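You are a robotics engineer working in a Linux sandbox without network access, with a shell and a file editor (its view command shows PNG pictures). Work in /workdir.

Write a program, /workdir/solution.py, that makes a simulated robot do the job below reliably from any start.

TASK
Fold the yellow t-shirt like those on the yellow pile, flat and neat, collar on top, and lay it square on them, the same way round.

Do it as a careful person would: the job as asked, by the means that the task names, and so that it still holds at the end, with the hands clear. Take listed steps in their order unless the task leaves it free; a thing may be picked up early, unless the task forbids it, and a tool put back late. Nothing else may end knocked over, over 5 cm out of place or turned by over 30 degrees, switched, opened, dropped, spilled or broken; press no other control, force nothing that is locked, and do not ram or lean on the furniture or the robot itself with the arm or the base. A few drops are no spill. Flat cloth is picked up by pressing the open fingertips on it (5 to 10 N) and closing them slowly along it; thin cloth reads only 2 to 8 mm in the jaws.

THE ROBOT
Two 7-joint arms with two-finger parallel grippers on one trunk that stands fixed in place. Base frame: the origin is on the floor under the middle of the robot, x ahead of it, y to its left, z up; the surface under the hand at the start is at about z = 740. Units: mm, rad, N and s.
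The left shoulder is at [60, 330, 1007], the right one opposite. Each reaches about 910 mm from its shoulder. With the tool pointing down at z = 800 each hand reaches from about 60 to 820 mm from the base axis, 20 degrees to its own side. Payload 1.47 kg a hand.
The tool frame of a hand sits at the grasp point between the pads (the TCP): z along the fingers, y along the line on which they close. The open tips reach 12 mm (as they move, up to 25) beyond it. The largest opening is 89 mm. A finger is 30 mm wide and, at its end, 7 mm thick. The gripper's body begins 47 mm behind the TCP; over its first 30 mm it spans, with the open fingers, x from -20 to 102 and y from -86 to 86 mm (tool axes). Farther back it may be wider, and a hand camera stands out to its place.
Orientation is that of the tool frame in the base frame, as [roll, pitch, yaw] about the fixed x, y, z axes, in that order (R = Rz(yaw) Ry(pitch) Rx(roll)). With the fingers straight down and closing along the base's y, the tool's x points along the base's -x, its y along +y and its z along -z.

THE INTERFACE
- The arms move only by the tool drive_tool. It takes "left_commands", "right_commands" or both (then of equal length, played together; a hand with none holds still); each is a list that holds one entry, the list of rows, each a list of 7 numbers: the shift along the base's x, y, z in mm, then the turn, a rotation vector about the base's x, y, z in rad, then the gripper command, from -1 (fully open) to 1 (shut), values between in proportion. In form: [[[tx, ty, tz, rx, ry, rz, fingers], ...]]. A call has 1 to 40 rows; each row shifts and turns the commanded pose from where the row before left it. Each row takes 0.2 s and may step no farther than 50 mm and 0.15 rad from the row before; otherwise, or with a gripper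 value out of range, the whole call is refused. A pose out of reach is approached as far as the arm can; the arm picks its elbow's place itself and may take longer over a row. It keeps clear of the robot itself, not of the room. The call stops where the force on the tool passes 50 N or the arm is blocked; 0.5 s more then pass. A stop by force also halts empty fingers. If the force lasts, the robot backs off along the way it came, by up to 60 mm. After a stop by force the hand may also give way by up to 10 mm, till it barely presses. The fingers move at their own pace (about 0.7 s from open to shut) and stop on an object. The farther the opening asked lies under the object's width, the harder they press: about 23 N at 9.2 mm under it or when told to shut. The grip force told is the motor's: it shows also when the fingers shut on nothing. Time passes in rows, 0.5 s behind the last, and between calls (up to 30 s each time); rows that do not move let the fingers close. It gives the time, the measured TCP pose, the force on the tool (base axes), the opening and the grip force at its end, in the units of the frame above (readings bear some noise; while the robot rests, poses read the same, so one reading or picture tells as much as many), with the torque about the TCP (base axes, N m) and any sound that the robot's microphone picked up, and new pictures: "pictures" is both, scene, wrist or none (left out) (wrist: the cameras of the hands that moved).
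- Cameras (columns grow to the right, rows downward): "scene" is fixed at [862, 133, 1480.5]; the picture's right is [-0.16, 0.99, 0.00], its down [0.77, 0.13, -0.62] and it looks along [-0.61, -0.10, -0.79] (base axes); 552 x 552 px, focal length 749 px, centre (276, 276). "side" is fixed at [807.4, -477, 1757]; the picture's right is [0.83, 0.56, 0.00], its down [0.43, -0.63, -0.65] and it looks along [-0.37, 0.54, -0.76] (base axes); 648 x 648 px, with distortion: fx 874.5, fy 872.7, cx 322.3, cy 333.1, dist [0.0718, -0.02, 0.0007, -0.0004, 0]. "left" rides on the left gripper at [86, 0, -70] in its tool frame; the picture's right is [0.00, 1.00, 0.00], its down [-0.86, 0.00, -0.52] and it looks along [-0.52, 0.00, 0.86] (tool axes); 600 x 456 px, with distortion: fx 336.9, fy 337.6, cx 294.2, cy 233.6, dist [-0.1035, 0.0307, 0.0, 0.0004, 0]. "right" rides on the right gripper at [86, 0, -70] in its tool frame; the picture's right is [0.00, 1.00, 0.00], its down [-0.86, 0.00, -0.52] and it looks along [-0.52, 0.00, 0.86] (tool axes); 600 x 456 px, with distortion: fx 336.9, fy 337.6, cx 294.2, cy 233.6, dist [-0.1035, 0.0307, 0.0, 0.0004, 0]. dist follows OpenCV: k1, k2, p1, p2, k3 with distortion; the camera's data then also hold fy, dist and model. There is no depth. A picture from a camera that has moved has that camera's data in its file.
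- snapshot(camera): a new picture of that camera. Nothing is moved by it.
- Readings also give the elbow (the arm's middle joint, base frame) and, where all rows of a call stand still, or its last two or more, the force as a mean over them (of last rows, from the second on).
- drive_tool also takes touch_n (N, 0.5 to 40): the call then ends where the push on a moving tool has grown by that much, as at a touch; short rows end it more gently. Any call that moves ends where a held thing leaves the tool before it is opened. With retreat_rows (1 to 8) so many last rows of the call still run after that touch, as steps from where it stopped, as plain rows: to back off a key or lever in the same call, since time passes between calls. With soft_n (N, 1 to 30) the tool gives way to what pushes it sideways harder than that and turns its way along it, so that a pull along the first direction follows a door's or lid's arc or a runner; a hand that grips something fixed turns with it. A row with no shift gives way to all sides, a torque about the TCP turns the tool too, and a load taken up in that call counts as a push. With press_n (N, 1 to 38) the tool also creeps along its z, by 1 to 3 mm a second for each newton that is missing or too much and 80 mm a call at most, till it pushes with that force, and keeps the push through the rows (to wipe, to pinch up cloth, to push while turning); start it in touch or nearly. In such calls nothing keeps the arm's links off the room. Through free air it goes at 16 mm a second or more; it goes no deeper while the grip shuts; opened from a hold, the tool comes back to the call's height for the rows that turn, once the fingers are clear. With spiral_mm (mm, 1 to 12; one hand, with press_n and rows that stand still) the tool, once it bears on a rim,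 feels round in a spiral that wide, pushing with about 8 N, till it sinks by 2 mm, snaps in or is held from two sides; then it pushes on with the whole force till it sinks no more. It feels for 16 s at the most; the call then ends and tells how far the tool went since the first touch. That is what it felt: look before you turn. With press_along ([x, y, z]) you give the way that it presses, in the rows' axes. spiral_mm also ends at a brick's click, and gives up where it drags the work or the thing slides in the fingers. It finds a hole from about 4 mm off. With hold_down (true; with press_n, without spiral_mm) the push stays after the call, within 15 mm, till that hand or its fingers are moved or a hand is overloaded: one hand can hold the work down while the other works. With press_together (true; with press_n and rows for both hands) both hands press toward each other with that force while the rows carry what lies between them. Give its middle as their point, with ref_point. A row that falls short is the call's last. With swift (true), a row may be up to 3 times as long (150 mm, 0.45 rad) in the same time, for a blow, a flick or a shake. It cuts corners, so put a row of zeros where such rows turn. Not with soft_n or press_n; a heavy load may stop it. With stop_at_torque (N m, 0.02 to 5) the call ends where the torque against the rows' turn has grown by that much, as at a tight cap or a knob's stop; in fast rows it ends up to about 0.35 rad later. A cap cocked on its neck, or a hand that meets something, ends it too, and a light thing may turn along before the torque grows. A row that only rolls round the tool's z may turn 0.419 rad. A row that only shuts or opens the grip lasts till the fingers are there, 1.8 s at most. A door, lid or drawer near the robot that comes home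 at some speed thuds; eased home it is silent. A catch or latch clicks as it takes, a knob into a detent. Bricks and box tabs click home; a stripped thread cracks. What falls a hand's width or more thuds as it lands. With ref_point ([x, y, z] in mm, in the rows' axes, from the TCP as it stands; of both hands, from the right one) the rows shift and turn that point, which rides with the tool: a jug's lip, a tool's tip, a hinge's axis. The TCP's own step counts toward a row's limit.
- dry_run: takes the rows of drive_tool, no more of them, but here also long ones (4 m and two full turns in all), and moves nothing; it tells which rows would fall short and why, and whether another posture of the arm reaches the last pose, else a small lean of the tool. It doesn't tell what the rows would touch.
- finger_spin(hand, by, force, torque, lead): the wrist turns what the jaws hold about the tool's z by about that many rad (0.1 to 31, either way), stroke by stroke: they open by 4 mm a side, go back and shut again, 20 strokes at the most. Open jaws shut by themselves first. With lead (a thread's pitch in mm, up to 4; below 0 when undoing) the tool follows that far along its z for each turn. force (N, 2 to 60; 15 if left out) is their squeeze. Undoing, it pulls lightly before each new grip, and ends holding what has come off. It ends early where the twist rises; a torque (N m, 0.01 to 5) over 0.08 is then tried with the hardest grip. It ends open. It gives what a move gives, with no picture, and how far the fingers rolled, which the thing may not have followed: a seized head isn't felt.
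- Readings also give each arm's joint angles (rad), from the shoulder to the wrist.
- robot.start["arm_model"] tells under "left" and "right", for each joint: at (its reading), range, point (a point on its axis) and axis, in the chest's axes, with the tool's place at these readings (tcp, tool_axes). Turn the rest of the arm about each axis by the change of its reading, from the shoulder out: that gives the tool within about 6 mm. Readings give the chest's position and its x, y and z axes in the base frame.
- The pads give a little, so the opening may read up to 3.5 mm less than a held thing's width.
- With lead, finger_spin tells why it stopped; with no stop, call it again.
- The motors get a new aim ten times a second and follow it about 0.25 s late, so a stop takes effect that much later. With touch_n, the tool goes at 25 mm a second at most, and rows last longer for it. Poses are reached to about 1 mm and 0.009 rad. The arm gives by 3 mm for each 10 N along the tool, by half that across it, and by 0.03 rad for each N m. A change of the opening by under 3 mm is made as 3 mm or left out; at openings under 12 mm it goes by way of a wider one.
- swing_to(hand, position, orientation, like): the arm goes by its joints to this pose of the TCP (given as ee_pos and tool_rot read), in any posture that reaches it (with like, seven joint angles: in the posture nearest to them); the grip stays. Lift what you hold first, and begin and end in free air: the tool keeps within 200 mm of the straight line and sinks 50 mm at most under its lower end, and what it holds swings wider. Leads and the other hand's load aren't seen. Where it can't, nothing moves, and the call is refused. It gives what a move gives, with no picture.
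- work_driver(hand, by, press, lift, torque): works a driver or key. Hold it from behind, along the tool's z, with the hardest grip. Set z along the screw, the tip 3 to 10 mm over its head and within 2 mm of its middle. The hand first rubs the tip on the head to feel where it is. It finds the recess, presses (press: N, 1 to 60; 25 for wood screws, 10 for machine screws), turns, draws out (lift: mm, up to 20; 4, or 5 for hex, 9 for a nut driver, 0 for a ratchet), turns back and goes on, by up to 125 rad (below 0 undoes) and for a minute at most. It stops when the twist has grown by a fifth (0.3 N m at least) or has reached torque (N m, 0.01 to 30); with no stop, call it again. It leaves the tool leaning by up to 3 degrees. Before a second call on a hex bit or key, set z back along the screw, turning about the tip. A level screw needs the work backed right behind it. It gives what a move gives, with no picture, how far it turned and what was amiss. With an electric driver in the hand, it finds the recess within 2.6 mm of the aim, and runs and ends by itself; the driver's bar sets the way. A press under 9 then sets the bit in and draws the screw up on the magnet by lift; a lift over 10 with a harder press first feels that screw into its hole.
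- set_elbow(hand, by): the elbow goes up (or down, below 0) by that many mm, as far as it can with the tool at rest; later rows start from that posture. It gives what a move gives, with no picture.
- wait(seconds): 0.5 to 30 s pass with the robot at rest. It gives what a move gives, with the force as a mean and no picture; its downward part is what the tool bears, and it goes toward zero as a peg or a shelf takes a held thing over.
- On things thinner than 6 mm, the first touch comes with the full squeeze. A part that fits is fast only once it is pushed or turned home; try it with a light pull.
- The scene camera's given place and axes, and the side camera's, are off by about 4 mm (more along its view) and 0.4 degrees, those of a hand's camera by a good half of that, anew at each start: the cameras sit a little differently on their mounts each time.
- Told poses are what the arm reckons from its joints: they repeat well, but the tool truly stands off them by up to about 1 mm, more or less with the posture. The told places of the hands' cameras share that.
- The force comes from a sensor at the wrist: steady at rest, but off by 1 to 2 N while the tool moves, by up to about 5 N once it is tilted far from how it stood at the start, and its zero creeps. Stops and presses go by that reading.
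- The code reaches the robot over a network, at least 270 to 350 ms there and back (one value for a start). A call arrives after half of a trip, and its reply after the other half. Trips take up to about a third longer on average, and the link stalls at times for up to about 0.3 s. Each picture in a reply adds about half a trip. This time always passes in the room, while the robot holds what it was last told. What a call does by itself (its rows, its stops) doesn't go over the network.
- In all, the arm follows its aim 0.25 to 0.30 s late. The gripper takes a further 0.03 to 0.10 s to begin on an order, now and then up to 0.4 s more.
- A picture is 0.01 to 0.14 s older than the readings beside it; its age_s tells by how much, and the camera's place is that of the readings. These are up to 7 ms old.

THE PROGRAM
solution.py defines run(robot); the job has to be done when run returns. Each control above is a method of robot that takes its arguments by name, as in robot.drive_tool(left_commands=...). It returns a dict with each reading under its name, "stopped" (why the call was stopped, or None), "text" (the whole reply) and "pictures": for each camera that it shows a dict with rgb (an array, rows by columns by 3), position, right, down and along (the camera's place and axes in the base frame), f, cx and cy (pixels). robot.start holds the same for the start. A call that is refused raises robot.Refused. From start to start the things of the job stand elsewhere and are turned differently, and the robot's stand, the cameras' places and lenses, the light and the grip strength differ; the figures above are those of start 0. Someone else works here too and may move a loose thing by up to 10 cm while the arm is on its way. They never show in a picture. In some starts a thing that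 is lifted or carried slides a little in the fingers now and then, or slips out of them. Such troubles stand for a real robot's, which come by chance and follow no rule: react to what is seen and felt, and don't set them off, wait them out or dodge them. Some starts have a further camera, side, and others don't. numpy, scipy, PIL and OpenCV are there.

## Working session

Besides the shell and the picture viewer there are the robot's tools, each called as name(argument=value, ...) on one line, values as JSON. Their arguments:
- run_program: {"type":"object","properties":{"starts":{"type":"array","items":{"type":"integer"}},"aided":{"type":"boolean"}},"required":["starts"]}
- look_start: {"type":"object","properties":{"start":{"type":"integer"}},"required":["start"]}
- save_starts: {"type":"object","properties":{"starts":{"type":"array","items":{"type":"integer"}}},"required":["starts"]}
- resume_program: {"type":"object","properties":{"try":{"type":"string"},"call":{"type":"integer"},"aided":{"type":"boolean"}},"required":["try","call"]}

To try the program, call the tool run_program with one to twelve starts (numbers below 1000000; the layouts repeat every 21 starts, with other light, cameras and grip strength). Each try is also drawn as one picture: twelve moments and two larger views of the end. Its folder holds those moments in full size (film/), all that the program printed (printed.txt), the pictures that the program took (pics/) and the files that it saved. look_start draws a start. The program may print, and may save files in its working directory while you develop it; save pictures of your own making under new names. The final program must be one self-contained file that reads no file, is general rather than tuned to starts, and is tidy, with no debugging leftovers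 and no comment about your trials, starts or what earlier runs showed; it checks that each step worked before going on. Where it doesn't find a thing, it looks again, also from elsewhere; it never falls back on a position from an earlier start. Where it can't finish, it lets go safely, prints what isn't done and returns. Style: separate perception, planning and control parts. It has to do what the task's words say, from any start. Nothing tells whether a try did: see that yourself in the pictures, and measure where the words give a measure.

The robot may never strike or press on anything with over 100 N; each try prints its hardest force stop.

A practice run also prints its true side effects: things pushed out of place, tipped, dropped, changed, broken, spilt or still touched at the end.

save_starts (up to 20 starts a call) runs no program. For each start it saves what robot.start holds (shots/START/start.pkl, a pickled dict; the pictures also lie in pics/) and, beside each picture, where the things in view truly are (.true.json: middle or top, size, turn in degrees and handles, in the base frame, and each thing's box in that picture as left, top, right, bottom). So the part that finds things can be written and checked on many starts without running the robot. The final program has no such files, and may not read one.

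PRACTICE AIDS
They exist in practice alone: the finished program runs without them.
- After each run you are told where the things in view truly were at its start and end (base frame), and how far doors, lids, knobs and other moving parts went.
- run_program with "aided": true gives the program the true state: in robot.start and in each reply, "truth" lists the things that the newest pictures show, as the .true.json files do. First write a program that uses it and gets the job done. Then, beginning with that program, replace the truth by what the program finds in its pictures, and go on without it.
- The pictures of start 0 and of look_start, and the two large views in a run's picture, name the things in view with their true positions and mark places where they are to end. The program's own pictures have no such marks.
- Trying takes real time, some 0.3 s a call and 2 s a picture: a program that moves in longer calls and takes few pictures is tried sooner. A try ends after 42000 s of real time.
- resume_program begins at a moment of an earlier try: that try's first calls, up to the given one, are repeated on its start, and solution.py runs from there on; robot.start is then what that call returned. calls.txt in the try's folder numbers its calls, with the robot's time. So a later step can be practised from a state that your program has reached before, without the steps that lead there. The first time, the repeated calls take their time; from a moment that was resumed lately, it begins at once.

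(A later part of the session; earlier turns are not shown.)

```bash
cd /workdir; wc -l src/*; cat src/a_head.py src/b_see.py
```

```text
  124 src/a_head.py
  407 src/b_see.py
  539 src/c_plan.py
  191 src/d_ctrl.py
  396 src/e_job.py
 1657 total
"""Spread the crumpled t-shirt, fold it like those on the pile and lay it on them.

Points on the table are complex numbers, x + iy in the base frame, in mm.
A shirt's own frame has u across it and v towards its collar, written u + iv.
"""
from contextlib import suppress
from dataclasses import dataclass, replace
from itertools import permutations, product

import cv2
import numpy as np
from scipy import ndimage
from scipy.spatial import cKDTree
from scipy.spatial.distance import cdist
from scipy.spatial.transform import Rotation

P = dict(arc=150, extra=50, end=12, sleeve=0.7, takeup=10.0, takeup2=14.0, tension=3.0, hem_h=16.0, sleeve_h=24.0, cross_h=30.0,
         spine_h=24.0, still=5, shut=7, sweep=40.0, fold_inset=13.0, spine_open=44.0, rounds=11, pace=25, slack=6.0,
         tip_open=40.0, rise=1.0, chunk=10, start_h=10.0, sink=24.0, cross=217.0)
HANDS = ("left", "right")
TABLE_Z = 740.0

# Right half of the flat shirt's outline, from the middle of the neck to the middle of the hem.
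HALF_SHIRT = np.array([-13j, 15 - 12j, 30 - 9j, 40 - 5.5j, 49 - 0.5j, 54, 58 - 2.5j, 64 - 8j, 72 - 12.5j, 90 - 20j,
                       115 - 32j, 140 - 45j, 170 - 63j, 200 - 86j, 242 - 131j, 190 - 197j, 160 - 168j, 158 - 426j, -429j])
SHIRT_LENGTH = 428.0
HEM_HALF = 158.0

# A folded shirt of the pile, about its middle, and the red bow printed on it.
PILE_HALF = 92 + 112j
BOW_PLACE = -5.0 - 11.0j
BOW_AREA = 1450.0
PILE_HEIGHT = 41.0

# The side folds run inward towards the hem, as narrow flaps would spring open while the folded shirt hangs.
FOLD_START, FOLD_TAPER = 91 - 20j, 0.037
# The folded shirt as it lies on the table. It gets longer by the cloth that is pinched up at its spine.
PACKET_LENGTH, PACKET_HEIGHT = 212.0, 33.0


class Setback(Exception):
    """A step did not work; the job goes on from a fresh look at the shirt."""


# ======================================================================================
# Geometry
# ======================================================================================

def unit(z):
    return z / np.maximum(np.abs(z), 1e-9)


def normed(vectors):
    return vectors / np.maximum(np.linalg.norm(vectors, axis=-1, keepdims=True), 1e-9)


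def dot(a, b):
    return np.sum(a * b, -1, keepdims=True)


def pairs(z):
    """Complex points as an array of (x, y)."""
    return np.stack([np.real(z), np.imag(z)], -1)


def in_space(z, height):
    """Complex points at a height over the table as an array of (x, y, z)."""
    return np.stack(np.broadcast_arrays(np.real(z), np.imag(z), TABLE_Z + height), -1)


def mirrored(z):
    """The same place on the other half of the shirt."""
    return -np.conj(z)


def box(half):
    """Corners of the rectangle about the origin that has this corner."""
    return np.array([half, mirrored(half), -half, np.conj(half)])


def resampled(line, step):
    """Evenly spaced points along a polyline."""
    run = np.concatenate([[0], np.cumsum(np.abs(np.diff(line)))])
    at = np.arange(0, run[-1], step)
    return np.interp(at, run, line.real) + 1j * np.interp(at, run, line.imag)


@dataclass
class Frame:
    """A place on the table: its origin and the direction of its u axis. Both may be arrays."""
    origin: complex
    turn: complex

    def world(self, local):
        return self.origin + self.turn * local

    def local(self, world):
        return (world - self.origin) / self.turn

    def __getitem__(self, index):
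        return Frame(self.origin[index], self.turn[index])

    def off(self, other):
        """How far another frame lies from this one, and by how many rad it is turned."""
        return np.abs(other.origin - self.origin), np.abs(np.angle(other.turn / self.turn))

    def is_near(self, other, distance, angle):
        gap, askew = self.off(other)
        return (gap < distance) & (askew < angle)


def frame_grid(x, y, angles):
    x, y, angles = (a.ravel() for a in np.meshgrid(x, y, angles))
    return Frame(x + 1j * y, np.exp(1j * angles))


def best_frame(local, world, weight=None):
    """The frame that brings the local points nearest to the world points (over the last axis)."""
    weight = np.ones(np.shape(local)[-1]) if weight is None else weight
    a = np.average(local, -1, weight)
    b = np.average(world, -1, weight)
    turn = unit(np.sum(weight * np.conj(local - a[..., None]) * (world - b[..., None]), -1))
    return Frame(b - turn * a, turn)


# ======================================================================================
# Perception
# ======================================================================================

CELL = 2.0
MAP_CORNER = 100 - 1000j
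MAP_SHAPE = (550, 1000)
MAP = MAP_CORNER + CELL * (np.arange(MAP_SHAPE[0])[:, None] + 1j * np.arange(MAP_SHAPE[1]))
STEP = 2.0  # spacing of the points of an outline
HEAP_AREA = 70000.0  # an outline round less cloth than this tells nothing of its parts
SIDE_ROOM = 220.0  # free room over the next table, beyond the right end of this one


def cells(z):
    """Row and column of the map for points on the table."""
    z = (z - MAP_CORNER) / CELL
    return (np.clip(np.rint(np.real(z)).astype(int), 0, MAP_SHAPE[0] - 1),
            np.clip(np.rint(np.imag(z)).astype(int), 0, MAP_SHAPE[1] - 1))


def hull_mask(points):
    mask = np.zeros(MAP_SHAPE, np.uint8)
    corners = np.stack(cells(points)[::-1], -1).astype(np.int32)
    return cv2.fillConvexPoly(mask, cv2.convexHull(corners), 1) > 0


def morphed(mask, operation, size):
    shape = cv2.getStructuringElement(cv2.MORPH_ELLIPSE, (size, size))
    return cv2.morphologyEx(mask.astype(np.uint8), operation, shape) > 0


def depth_in(mask):
    """How far each cell lies inside the mask, in mm; below zero outside it."""
    inner = cv2.distanceTransform(mask.astype(np.uint8), cv2.DIST_L2, 5)
    outer = cv2.distanceTransform((~mask).astype(np.uint8), cv2.DIST_L2, 5)
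    return CELL * np.where(mask, inner - 0.5, 0.5 - outer)


def smoothed(values, mask, width):
    """A blur of the values that takes in only those within the mask."""
    return mask * cv2.GaussianBlur(values * mask, (0, 0), width) / np.maximum(cv2.GaussianBlur(1.0 * mask, (0, 0), width), 1e-3)


def blobs(mask, least_area):
    """Connected parts of a mask, the largest first."""
    count, labels, stats, _ = cv2.connectedComponentsWithStats(mask.astype(np.uint8))
    areas = stats[1:, cv2.CC_STAT_AREA] * CELL ** 2
    return [labels == i + 1 for i in np.argsort(-areas) if areas[i] >= least_area]


class Photo:
    """A hand camera's picture, which can be laid out on the map at any height over the table."""

    def __init__(self, picture, tcp, axes, opening):
        self.picture = picture
        self.eye = np.asarray(picture["position"], float)
        self.rgb = cv2.GaussianBlur(picture["rgb"].astype(np.float32), (0, 0), 0.7)
        self.clear = np.ones(self.rgb.shape[:2], np.uint8)
        tip = finger_reach(opening) + 3
        for side in (-1, 1):
            finger = [(x, side * (opening / 2 + y), z) for x in (-18, 18)
                      for y, z in ((-4, tip), (12, tip), (-4, -55), (48, -55), (48, -30))]
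            outline = cv2.convexHull(self.pixels(tcp + np.array(finger) @ axes.T).astype(np.int32))
            cv2.fillConvexPoly(self.clear, outline, 0)

    def pixels(self, points):
        p = self.picture
        ray = points - self.eye
        depth = np.maximum(ray @ p["along"], 1.0)
        x = np.clip(ray @ p["right"] / depth, -1.4, 1.4)
        y = np.clip(ray @ p["down"] / depth, -1.4, 1.4)
        k1, k2, p1, p2, k3 = p.get("dist", np.zeros(5))
        r2 = x * x + y * y
        gain = 1 + r2 * (k1 + r2 * (k2 + r2 * k3))
        column = p["f"] * (x * gain + 2 * p1 * x * y + p2 * (r2 + 2 * x * x)) + p["cx"]
        row = p.get("fy", p["f"]) * (y * gain + p1 * (r2 + 2 * y * y) + 2 * p2 * x * y) + p["cy"]
        return np.stack([column, row], -1).astype(np.float32)

    def top_view(self, height):
        at = self.pixels(in_space(MAP, height))
        return TopView(cv2.remap(self.rgb, at, None, cv2.INTER_LINEAR, borderMode=cv2.BORDER_REPLICATE),
                       cv2.remap(self.clear, at, None, cv2.INTER_NEAREST) > 0)

    def hidden_by(self, corners, height):
        """The part of the table that a block with these corners covers or hides."""
        foot = self.eye[0] + 1j * self.eye[1]
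        above = self.eye[2] - TABLE_Z
        return hull_mask(np.concatenate([corners, foot + (corners - foot) * above / (above - height)]))


class TopView:
    """Colours on the map, sorted into yellow cloth, red print and blue table."""

    def __init__(self, rgb, seen):
        self.rgb, self.seen = rgb, seen
        r, g, b = np.moveaxis(rgb, -1, 0) + 1.0
        self.warmth = (r - b) / (r + b)
        warm = seen & (self.warmth > 0.15) & (r > 45)
        green = g / r
        yellowish = warm & (green > 0.72) & (green < 1.1)
        usual = np.median(green[yellowish]) if yellowish.sum() > 2000 else 0.85
        self.yellow = warm & (green > 0.82 * usual) & (green < 1.1)
        self.red = warm & (green < 0.74 * usual)
        self.blue = seen & (self.warmth < -0.05) & (b > g) & (b > 45)


class Table:
    """The part of the table top that has been seen so far."""

    def __init__(self):
        self.top = np.zeros(MAP_SHAPE, bool)
        self.margins = np.zeros(MAP_SHAPE)
        self.front = 0.0
        self.walls = -500.0, 500.0  # as far as is known, the room may end there

    def add(self, view):
        for part in blobs(morphed(view.blue, cv2.MORPH_OPEN, 11), 60000)[:1]:
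            self.top = hull_mask(MAP[morphed(self.top | part, cv2.MORPH_GRADIENT, 3) & (self.top | part)])
            self.margins = depth_in(self.top)
            points = MAP[self.top]
            self.front = points.real.min()
            self.walls = min(points.imag.min() - SIDE_ROOM, self.walls[0]), max(points.imag.max(), self.walls[1])

    def off_walls(self, points):
        return np.minimum(np.imag(points) - self.walls[0], self.walls[1] - np.imag(points))

    def margin(self, points):
        """How far points lie inside the table's edge."""
        return self.margins[cells(points)]


def find_piles(photo, table, height=PILE_HEIGHT):
    """Frames of all that looks like a folded shirt at this height: a whole bow on a rectangle of cloth."""
    view = photo.top_view(height)
    found = []
    for bow in blobs(morphed(view.red & table.top, cv2.MORPH_CLOSE, 3), 0.7 * BOW_AREA):
        points = MAP[bow]
        if len(points) * CELL ** 2 > 1.35 * BOW_AREA or not view.seen[morphed(bow, cv2.MORPH_DILATE, 5)].all():
            continue
        across = np.sqrt(unit(np.mean((points - points.mean()) ** 2)))
        frames = [Frame(points.mean() - turn * BOW_PLACE, turn) for turn in (across, -across)]
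        lettering = (np.arange(-50, 51, 2)[:, None] + 1j * np.arange(-76, -52, 2)).ravel()
        if not all(view.seen[cells(frame.world(lettering))].mean() > 0.9 for frame in frames):
            continue
        frame = min(frames, key=lambda f: np.percentile(view.warmth[cells(f.world(lettering))], 15))
        rim = np.append(box(PILE_HALF), PILE_HALF)
        inside, outside = (cells(frame.world(resampled(rim * scale, 4))) for scale in (0.75, 1.35))
        if view.blue[inside].mean() < 0.03 and view.yellow[outside].mean() < 0.45:
            found.append(frame)
    return found


def overhang(photo, table, pile, allowed):
    """The area of the cloth on the pile that reaches farther than allowed beyond the pile's edges."""
    yellow = morphed(photo.top_view(0).yellow & table.top, cv2.MORPH_OPEN, 3)
    room = photo.hidden_by(pile.world(box(PILE_HALF + allowed * (1 + 1j))), PILE_HEIGHT + PACKET_HEIGHT)
    return sum((part & ~room).sum() * CELL ** 2 for part in blobs(yellow, 6000) if (part & room).any())


@dataclass
class Form:
    """A shirt that lies square, flat or on its way to being folded."""
    frame: Frame
    length: float
    folded: tuple  # the sides (1 or -1) that are folded in

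    @property
    def doubled(self):
        return self.length < 0.75 * SHIRT_LENGTH


class Cloth:
    """The loose shirt as it lies on the table, from one or more pictures."""

    def __init__(self, photos, table, pile):
        cloth, red, known, behind_pile = (np.zeros(MAP_SHAPE, bool) for _ in range(4))
        light = np.zeros(MAP_SHAPE)
        self.pile_corners = pile.world(box(PILE_HALF + 12 + 12j))
        self.on_table = table.margins > 12
        for photo in photos:
            view = photo.top_view(4.0)
            hidden = photo.hidden_by(self.pile_corners, PILE_HEIGHT)
            new = view.seen & ~hidden & ~known
            cloth |= new & view.yellow
            red |= new & view.red & self.on_table
            light[new] = np.log(view.rgb[new].sum(-1) + 1) - np.log(np.median(view.rgb[view.yellow].sum(-1)) if view.yellow.any() else 1)
            known |= new
            behind_pile |= hidden
        parts = blobs(morphed(cloth & (table.margins > -40), cv2.MORPH_OPEN, 3), 6000)
        parts = [part for part in parts if table.top[part].mean() > 0.4]
        self.found = bool(parts)
        if not self.found:
            return
        self.mask = ndimage.binary_fill_holes(morphed(parts[0] | (red & hull_mask(MAP[parts[0]])), cv2.MORPH_CLOSE, 3))
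        self.depths = depth_in(self.mask)
        self.area = self.mask.sum() * CELL ** 2
        self.middle = MAP[self.mask].mean()
        self.face_up = (red & self.mask).sum() * CELL ** 2 > 100
        self.unseen = MAP[morphed(self.mask, cv2.MORPH_DILATE, 5) & ~known & ~behind_pile]
        self.creases = MAP[np.abs(smoothed(light, self.depths > 6, 2) - smoothed(light, self.depths > 6, 8)) > 0.05]
        self.outline = self.traced()
        self.tree = cKDTree(pairs(self.outline))

    # ---- the outline

    def traced(self):
        """The outline, clockwise as seen from above."""
        contours, _ = cv2.findContours(self.mask.astype(np.uint8), cv2.RETR_EXTERNAL, cv2.CHAIN_APPROX_NONE)
        columns, rows = max(contours, key=len)[:, 0].T
        line = ndimage.gaussian_filter1d(MAP[rows, columns], 1.0, mode="wrap")
        if np.sum(np.imag(np.conj(line) * np.roll(line, -1))) > 0:
            line = line[::-1]
        line = line + 0.5j * CELL * unit(np.roll(line, -1) - np.roll(line, 1))
        return resampled(np.append(line, line[0]), STEP)

    def depth(self, points):
        """How far points lie inside the outline."""
        return self.depths[cells(points)]

    def nearest(self, points):
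        """Indices of the outline's points that are nearest to these."""
        return self.tree.query(pairs(points))[1]

    def onward(self, index, run):
        """The index of the outline's point so many mm farther clockwise."""
        return (index + np.rint(np.divide(run, STEP)).astype(int)) % len(self.outline)

    def along(self, index, run=0.0):
        """The outline's point so many mm clockwise from the one with this index."""
        return self.outline[self.onward(index, run)]

    def inward(self, index, span=16.0):
        """The direction into the cloth at a point of the outline."""
        return -1j * unit(self.along(index, span) - self.along(index, -span))

    def tips(self, least_bend=0.7):
        """Indices of the corners that stand out of the outline."""
        index = np.arange(len(self.outline))
        before, after = self.outline - self.along(index, -36), self.along(index, 36) - self.outline
        bend = -np.angle(after / before)
        peaks = bend == ndimage.maximum_filter1d(bend, 25, mode="wrap")
        return index[peaks & (bend > least_bend)]

    def edge(self, frame, side, levels):
        """How far the cloth reaches to one side of a frame at these values of v."""
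        local = frame.local(self.outline)
        near = np.abs(local.imag - np.asarray(levels)[..., None]) < 3
        return np.where(near, side * local.real, 0).max(-1)

    def end(self, frame, across):
        """The lowest v that the cloth reaches at these values of u."""
        return -self.edge(Frame(frame.origin, -1j * frame.turn), 1, across)

    # ---- the shirt's parts

    def settle(self, shape, frame):
        """Move a frame so that its shape lies on the outline; gives the misfit and the frame."""
        for _ in range(20):
            index = self.nearest(frame.world(shape))
            gaps = np.abs(self.along(index) - frame.world(shape))
            frame = best_frame(shape, self.along(index), 1 / (1 + (gaps / 6) ** 2))
        askew = np.angle(-1j * frame.turn * (shape[6:] - shape[:-6]) / self.inward(index[3:-3], 6))
        return float(np.sqrt(np.mean(gaps ** 2) + np.mean((10 * askew) ** 2))), frame

    def matches(self, shape, most):
        """Frames that lay a stretch of the shirt's upper outline on this one, as (misfit, frame); the best first."""
        runs = self.along(np.arange(len(self.outline))[:, None], STEP * np.arange(len(shape)))
        frames = best_frame(shape, runs)
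        rough = np.abs(frames[:, None].world(shape) - runs).mean(1)
        dips = np.flatnonzero(rough == ndimage.minimum_filter1d(rough, 15, mode="wrap"))
        fits = [self.settle(shape, frames[i]) for i in dips[np.argsort(rough[dips])[:8]]]
        return sorted((fit for fit in fits if fit[0] < most and self.depth(fit[1].world(CHEST)).min() > 0), key=lambda fit: fit[0])

    def shoulders(self, arc, hem):
        """Indices of the outline's points that lie so far along the upper edge to the right and left of the neck, or None.

        The neck is found by the collar, which may be gathered, or else by a shoulder with its sleeve.
        """
        if self.area < HEAP_AREA:
            return None

        def doubt(frame):
            if hem is None:
                return 0.0
            return -0.8 if abs(frame.origin - np.mean(hem) - 1j * SHIRT_LENGTH * unit(hem[0] - hem[1])) < 60 else 0.8

        for shapes in (COLLAR_SHAPES, SHOULDER_SHAPES):
            fits = [(misfit + doubt(frame), frame, gathered) for shape, gathered in shapes for misfit, frame in self.matches(shape, 4.2)]
            misfit, frame, gathered = min(fits, key=lambda fit: fit[0], default=(np.inf, None, 0))
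            if misfit < 3.4:
                return self.onward(self.nearest(frame.world(HALF_SHAPE[0])), np.array([1, -1]) * (arc - gathered))
        return None

    def hem(self, other_than=()):
        """The hem's corners, right and left as seen with the collar upward, if the hem lies out in the open."""
        found = []
        tips = [tip for tip in self.tips() if all(abs(self.along(tip) - point) > 70 for point in other_than)]
        for first, second in product(tips, tips):
            right, left = self.along(first), self.along(second)
            run = STEP * ((second - first) % len(self.outline))
            if not 1.65 * HEM_HALF < abs(right - left) < 2.15 * HEM_HALF or run > 1.2 * abs(right - left):
                continue
            frame = Frame((right + left) / 2, unit(right - left))
            edge = frame.local(self.along(first, np.arange(0, run, 10))).imag
            up = np.arange(40, 170, 20)
            sides = np.append(frame.local(self.along(first, -up)), mirrored(frame.local(self.along(second, up))))
            misfit = max(np.abs(edge).max(), 0.7 * np.abs(sides.real - abs(right - left) / 2).max())
            if misfit < 26 and sides.imag.min() > 15:
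                found.append((misfit, right, left))
        return min(found, key=lambda hem: hem[0])[1:] if found else None

    # ---- how far the folding has come

    def form(self, meant):
        """The shirt's form, or None if it does not lie square.

        A fold looks like a tuck under the shirt, so only the folds of the form that was meant count.
        """
        if meant is not None:
            return self.folded_form(meant.frame, meant.folded)
        forms = [self.flat_form(collar) for _, collar in self.matches(COLLAR_SHAPE, 2.8)]
        return next((form for form in forms if form is not None), None)

    def length(self, frame):
        return -np.median(self.end(frame, np.arange(-60, 61, 15)))

    def lies_open(self, frame, side):
        """Whether one side of the trunk is spread out."""
        trunk = side * TRUNK_SIDE.real + 1j * TRUNK_SIDE.imag
        return self.depth(frame.world(trunk)).min() > -10 and self.edge(frame, side, [-280, -330, -380]).max() < HEM_HALF + 25

    def flat_form(self, collar):
        hem = self.hem()
        if hem is None:
            return None
        frame = Frame(collar.origin, -1j * unit(collar.origin - np.mean(hem)))
        length = self.length(frame)
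        askew = np.abs(np.angle(np.array([collar.turn, hem[0] - hem[1]]) / frame.turn)).max()
        width = sum(self.edge(frame, side, np.arange(-240, 15 - SHIRT_LENGTH, -20)) for side in (1, -1)).min()
        waviness = np.ptp(self.end(frame, np.arange(-130, 131, 10)))
        creases = frame.local(self.creases)
        creased = np.sum((np.abs(creases.real) < 125) & (creases.imag < -45) & (creases.imag > 30 - length)) * CELL ** 2
        note("flat", float(askew), float(length), float(width), float(waviness), float(creased))
        if (askew < 0.12 and abs(length - SHIRT_LENGTH) < 16 and width > 2 * HEM_HALF - 14 and waviness < 15
                and (creased < 3300 or self.face_up) and all(self.lies_open(frame, side) for side in (1, -1))):
            return Form(frame, length, ())
        return None

    def folded_form(self, frame, sides):
        length = self.length(frame)
        if abs(length - SHIRT_LENGTH) > 26 and (len(sides) < 2 or abs(length - PACKET_LENGTH) > 18):
            return None
        levels = np.linspace(-55, 30 - length, 15)
        offs = {side: self.edge(frame, side, levels) - FOLD_START.real - FOLD_TAPER * (levels - FOLD_START.imag) for side in sides}
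        note("offs", float(length), *[off[::2].round().astype(int) for off in offs.values()])
        shown = levels > -PACKET_LENGTH
        folded = tuple(side for side, off in offs.items() if off[shown].min() > -15 and off.min() > -28 and off.max() < (15 if not shown.all() else 22))
        return Form(frame, length, folded) if all(side in folded or self.lies_open(frame, side) for side in (1, -1)) else None

    def middle_line(self, form):
        """The frame that runs midway between the sides of a folded shirt."""
        levels = np.linspace(-50, 30 - form.length, 15)
        slope, offset = np.polyfit(levels, (self.edge(form.frame, 1, levels) - self.edge(form.frame, -1, levels)) / 2, 1)
        return Frame(form.frame.world(offset), form.frame.turn * np.exp(-1j * slope))

    # ---- where to take hold

    def inner_points(self):
        """Places all round the cloth, a little inside its edge."""
        index = np.arange(0, len(self.outline), max(len(self.outline) // 10, 1))
        return self.along(index) + 25 * self.inward(index)

    def corner_grip(self, frame, side, inset):
        """A place so far (u + iv) inside a lower corner, in the frame."""
        local = frame.local(self.outline)
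        local = local[local.imag < local.imag.min() + 90]
        corner = local[np.argmax(side * local.real - local.imag)]
        reach = self.edge(frame, side, corner.imag + max(inset.imag, 18))
        return side * (reach - inset.real) + 1j * (self.end(frame, corner.real - side * max(inset.real, 18)) + inset.imag)

    def sleeve_grip(self, frame, side, inset):
        """A place so far inside the outer end of a sleeve's upper edge, in the frame."""
        local = frame.local(self.outline)
        index = np.argmax(side * local.real + P["sleeve"] * local.imag - 1e3 * ~self.on_table[cells(self.outline)])
        return frame.local(self.along(index) + inset * self.inward(index))

    def still_at(self, photo, point):
        """Whether a closer picture shows the cloth about this point where it was."""
        view = photo.top_view(4.0)
        near = (np.abs(MAP - point) < 110) & self.on_table & ~photo.hidden_by(self.pile_corners, PILE_HEIGHT)
        changed = (view.blue & (self.depths > 14)) | (view.yellow & (self.depths < -26))
        return (near & changed).sum() * CELL ** 2 < 900


def both_halves(half):
    """A stretch of outline from the right half of it, which begins on the shirt's middle line."""
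    return np.concatenate([mirrored(half[:0:-1]), half])


HALF_SHAPE = resampled(HALF_SHIRT, STEP)
COLLAR_SHAPE = both_halves(HALF_SHAPE[:43])
# Shapes by which the neck is found, each with the length of edge that is gathered up on either side of its middle.
COLLAR_SHAPES = [(both_halves(HALF_SHAPE[lost:43 + lost // 2] - HALF_SHAPE[lost].real), STEP * lost) for lost in (0, 4, 8)]
SHOULDER_SHAPES = [(HALF_SHAPE[12:185], 0.0), (mirrored(HALF_SHAPE[184:11:-1]), 0.0)]
CHEST = both_halves(np.array([-190j, 50 - 170j, 60 - 110j, 55 - 60j]))
TRUNK_SIDE = np.array([-15j, 50 - 3j, 90 - 21j, 120 - 38j, 138 - 80j, 142 - 170j, 140 - 250j, 138 - 330j, 130 - 395j])
```

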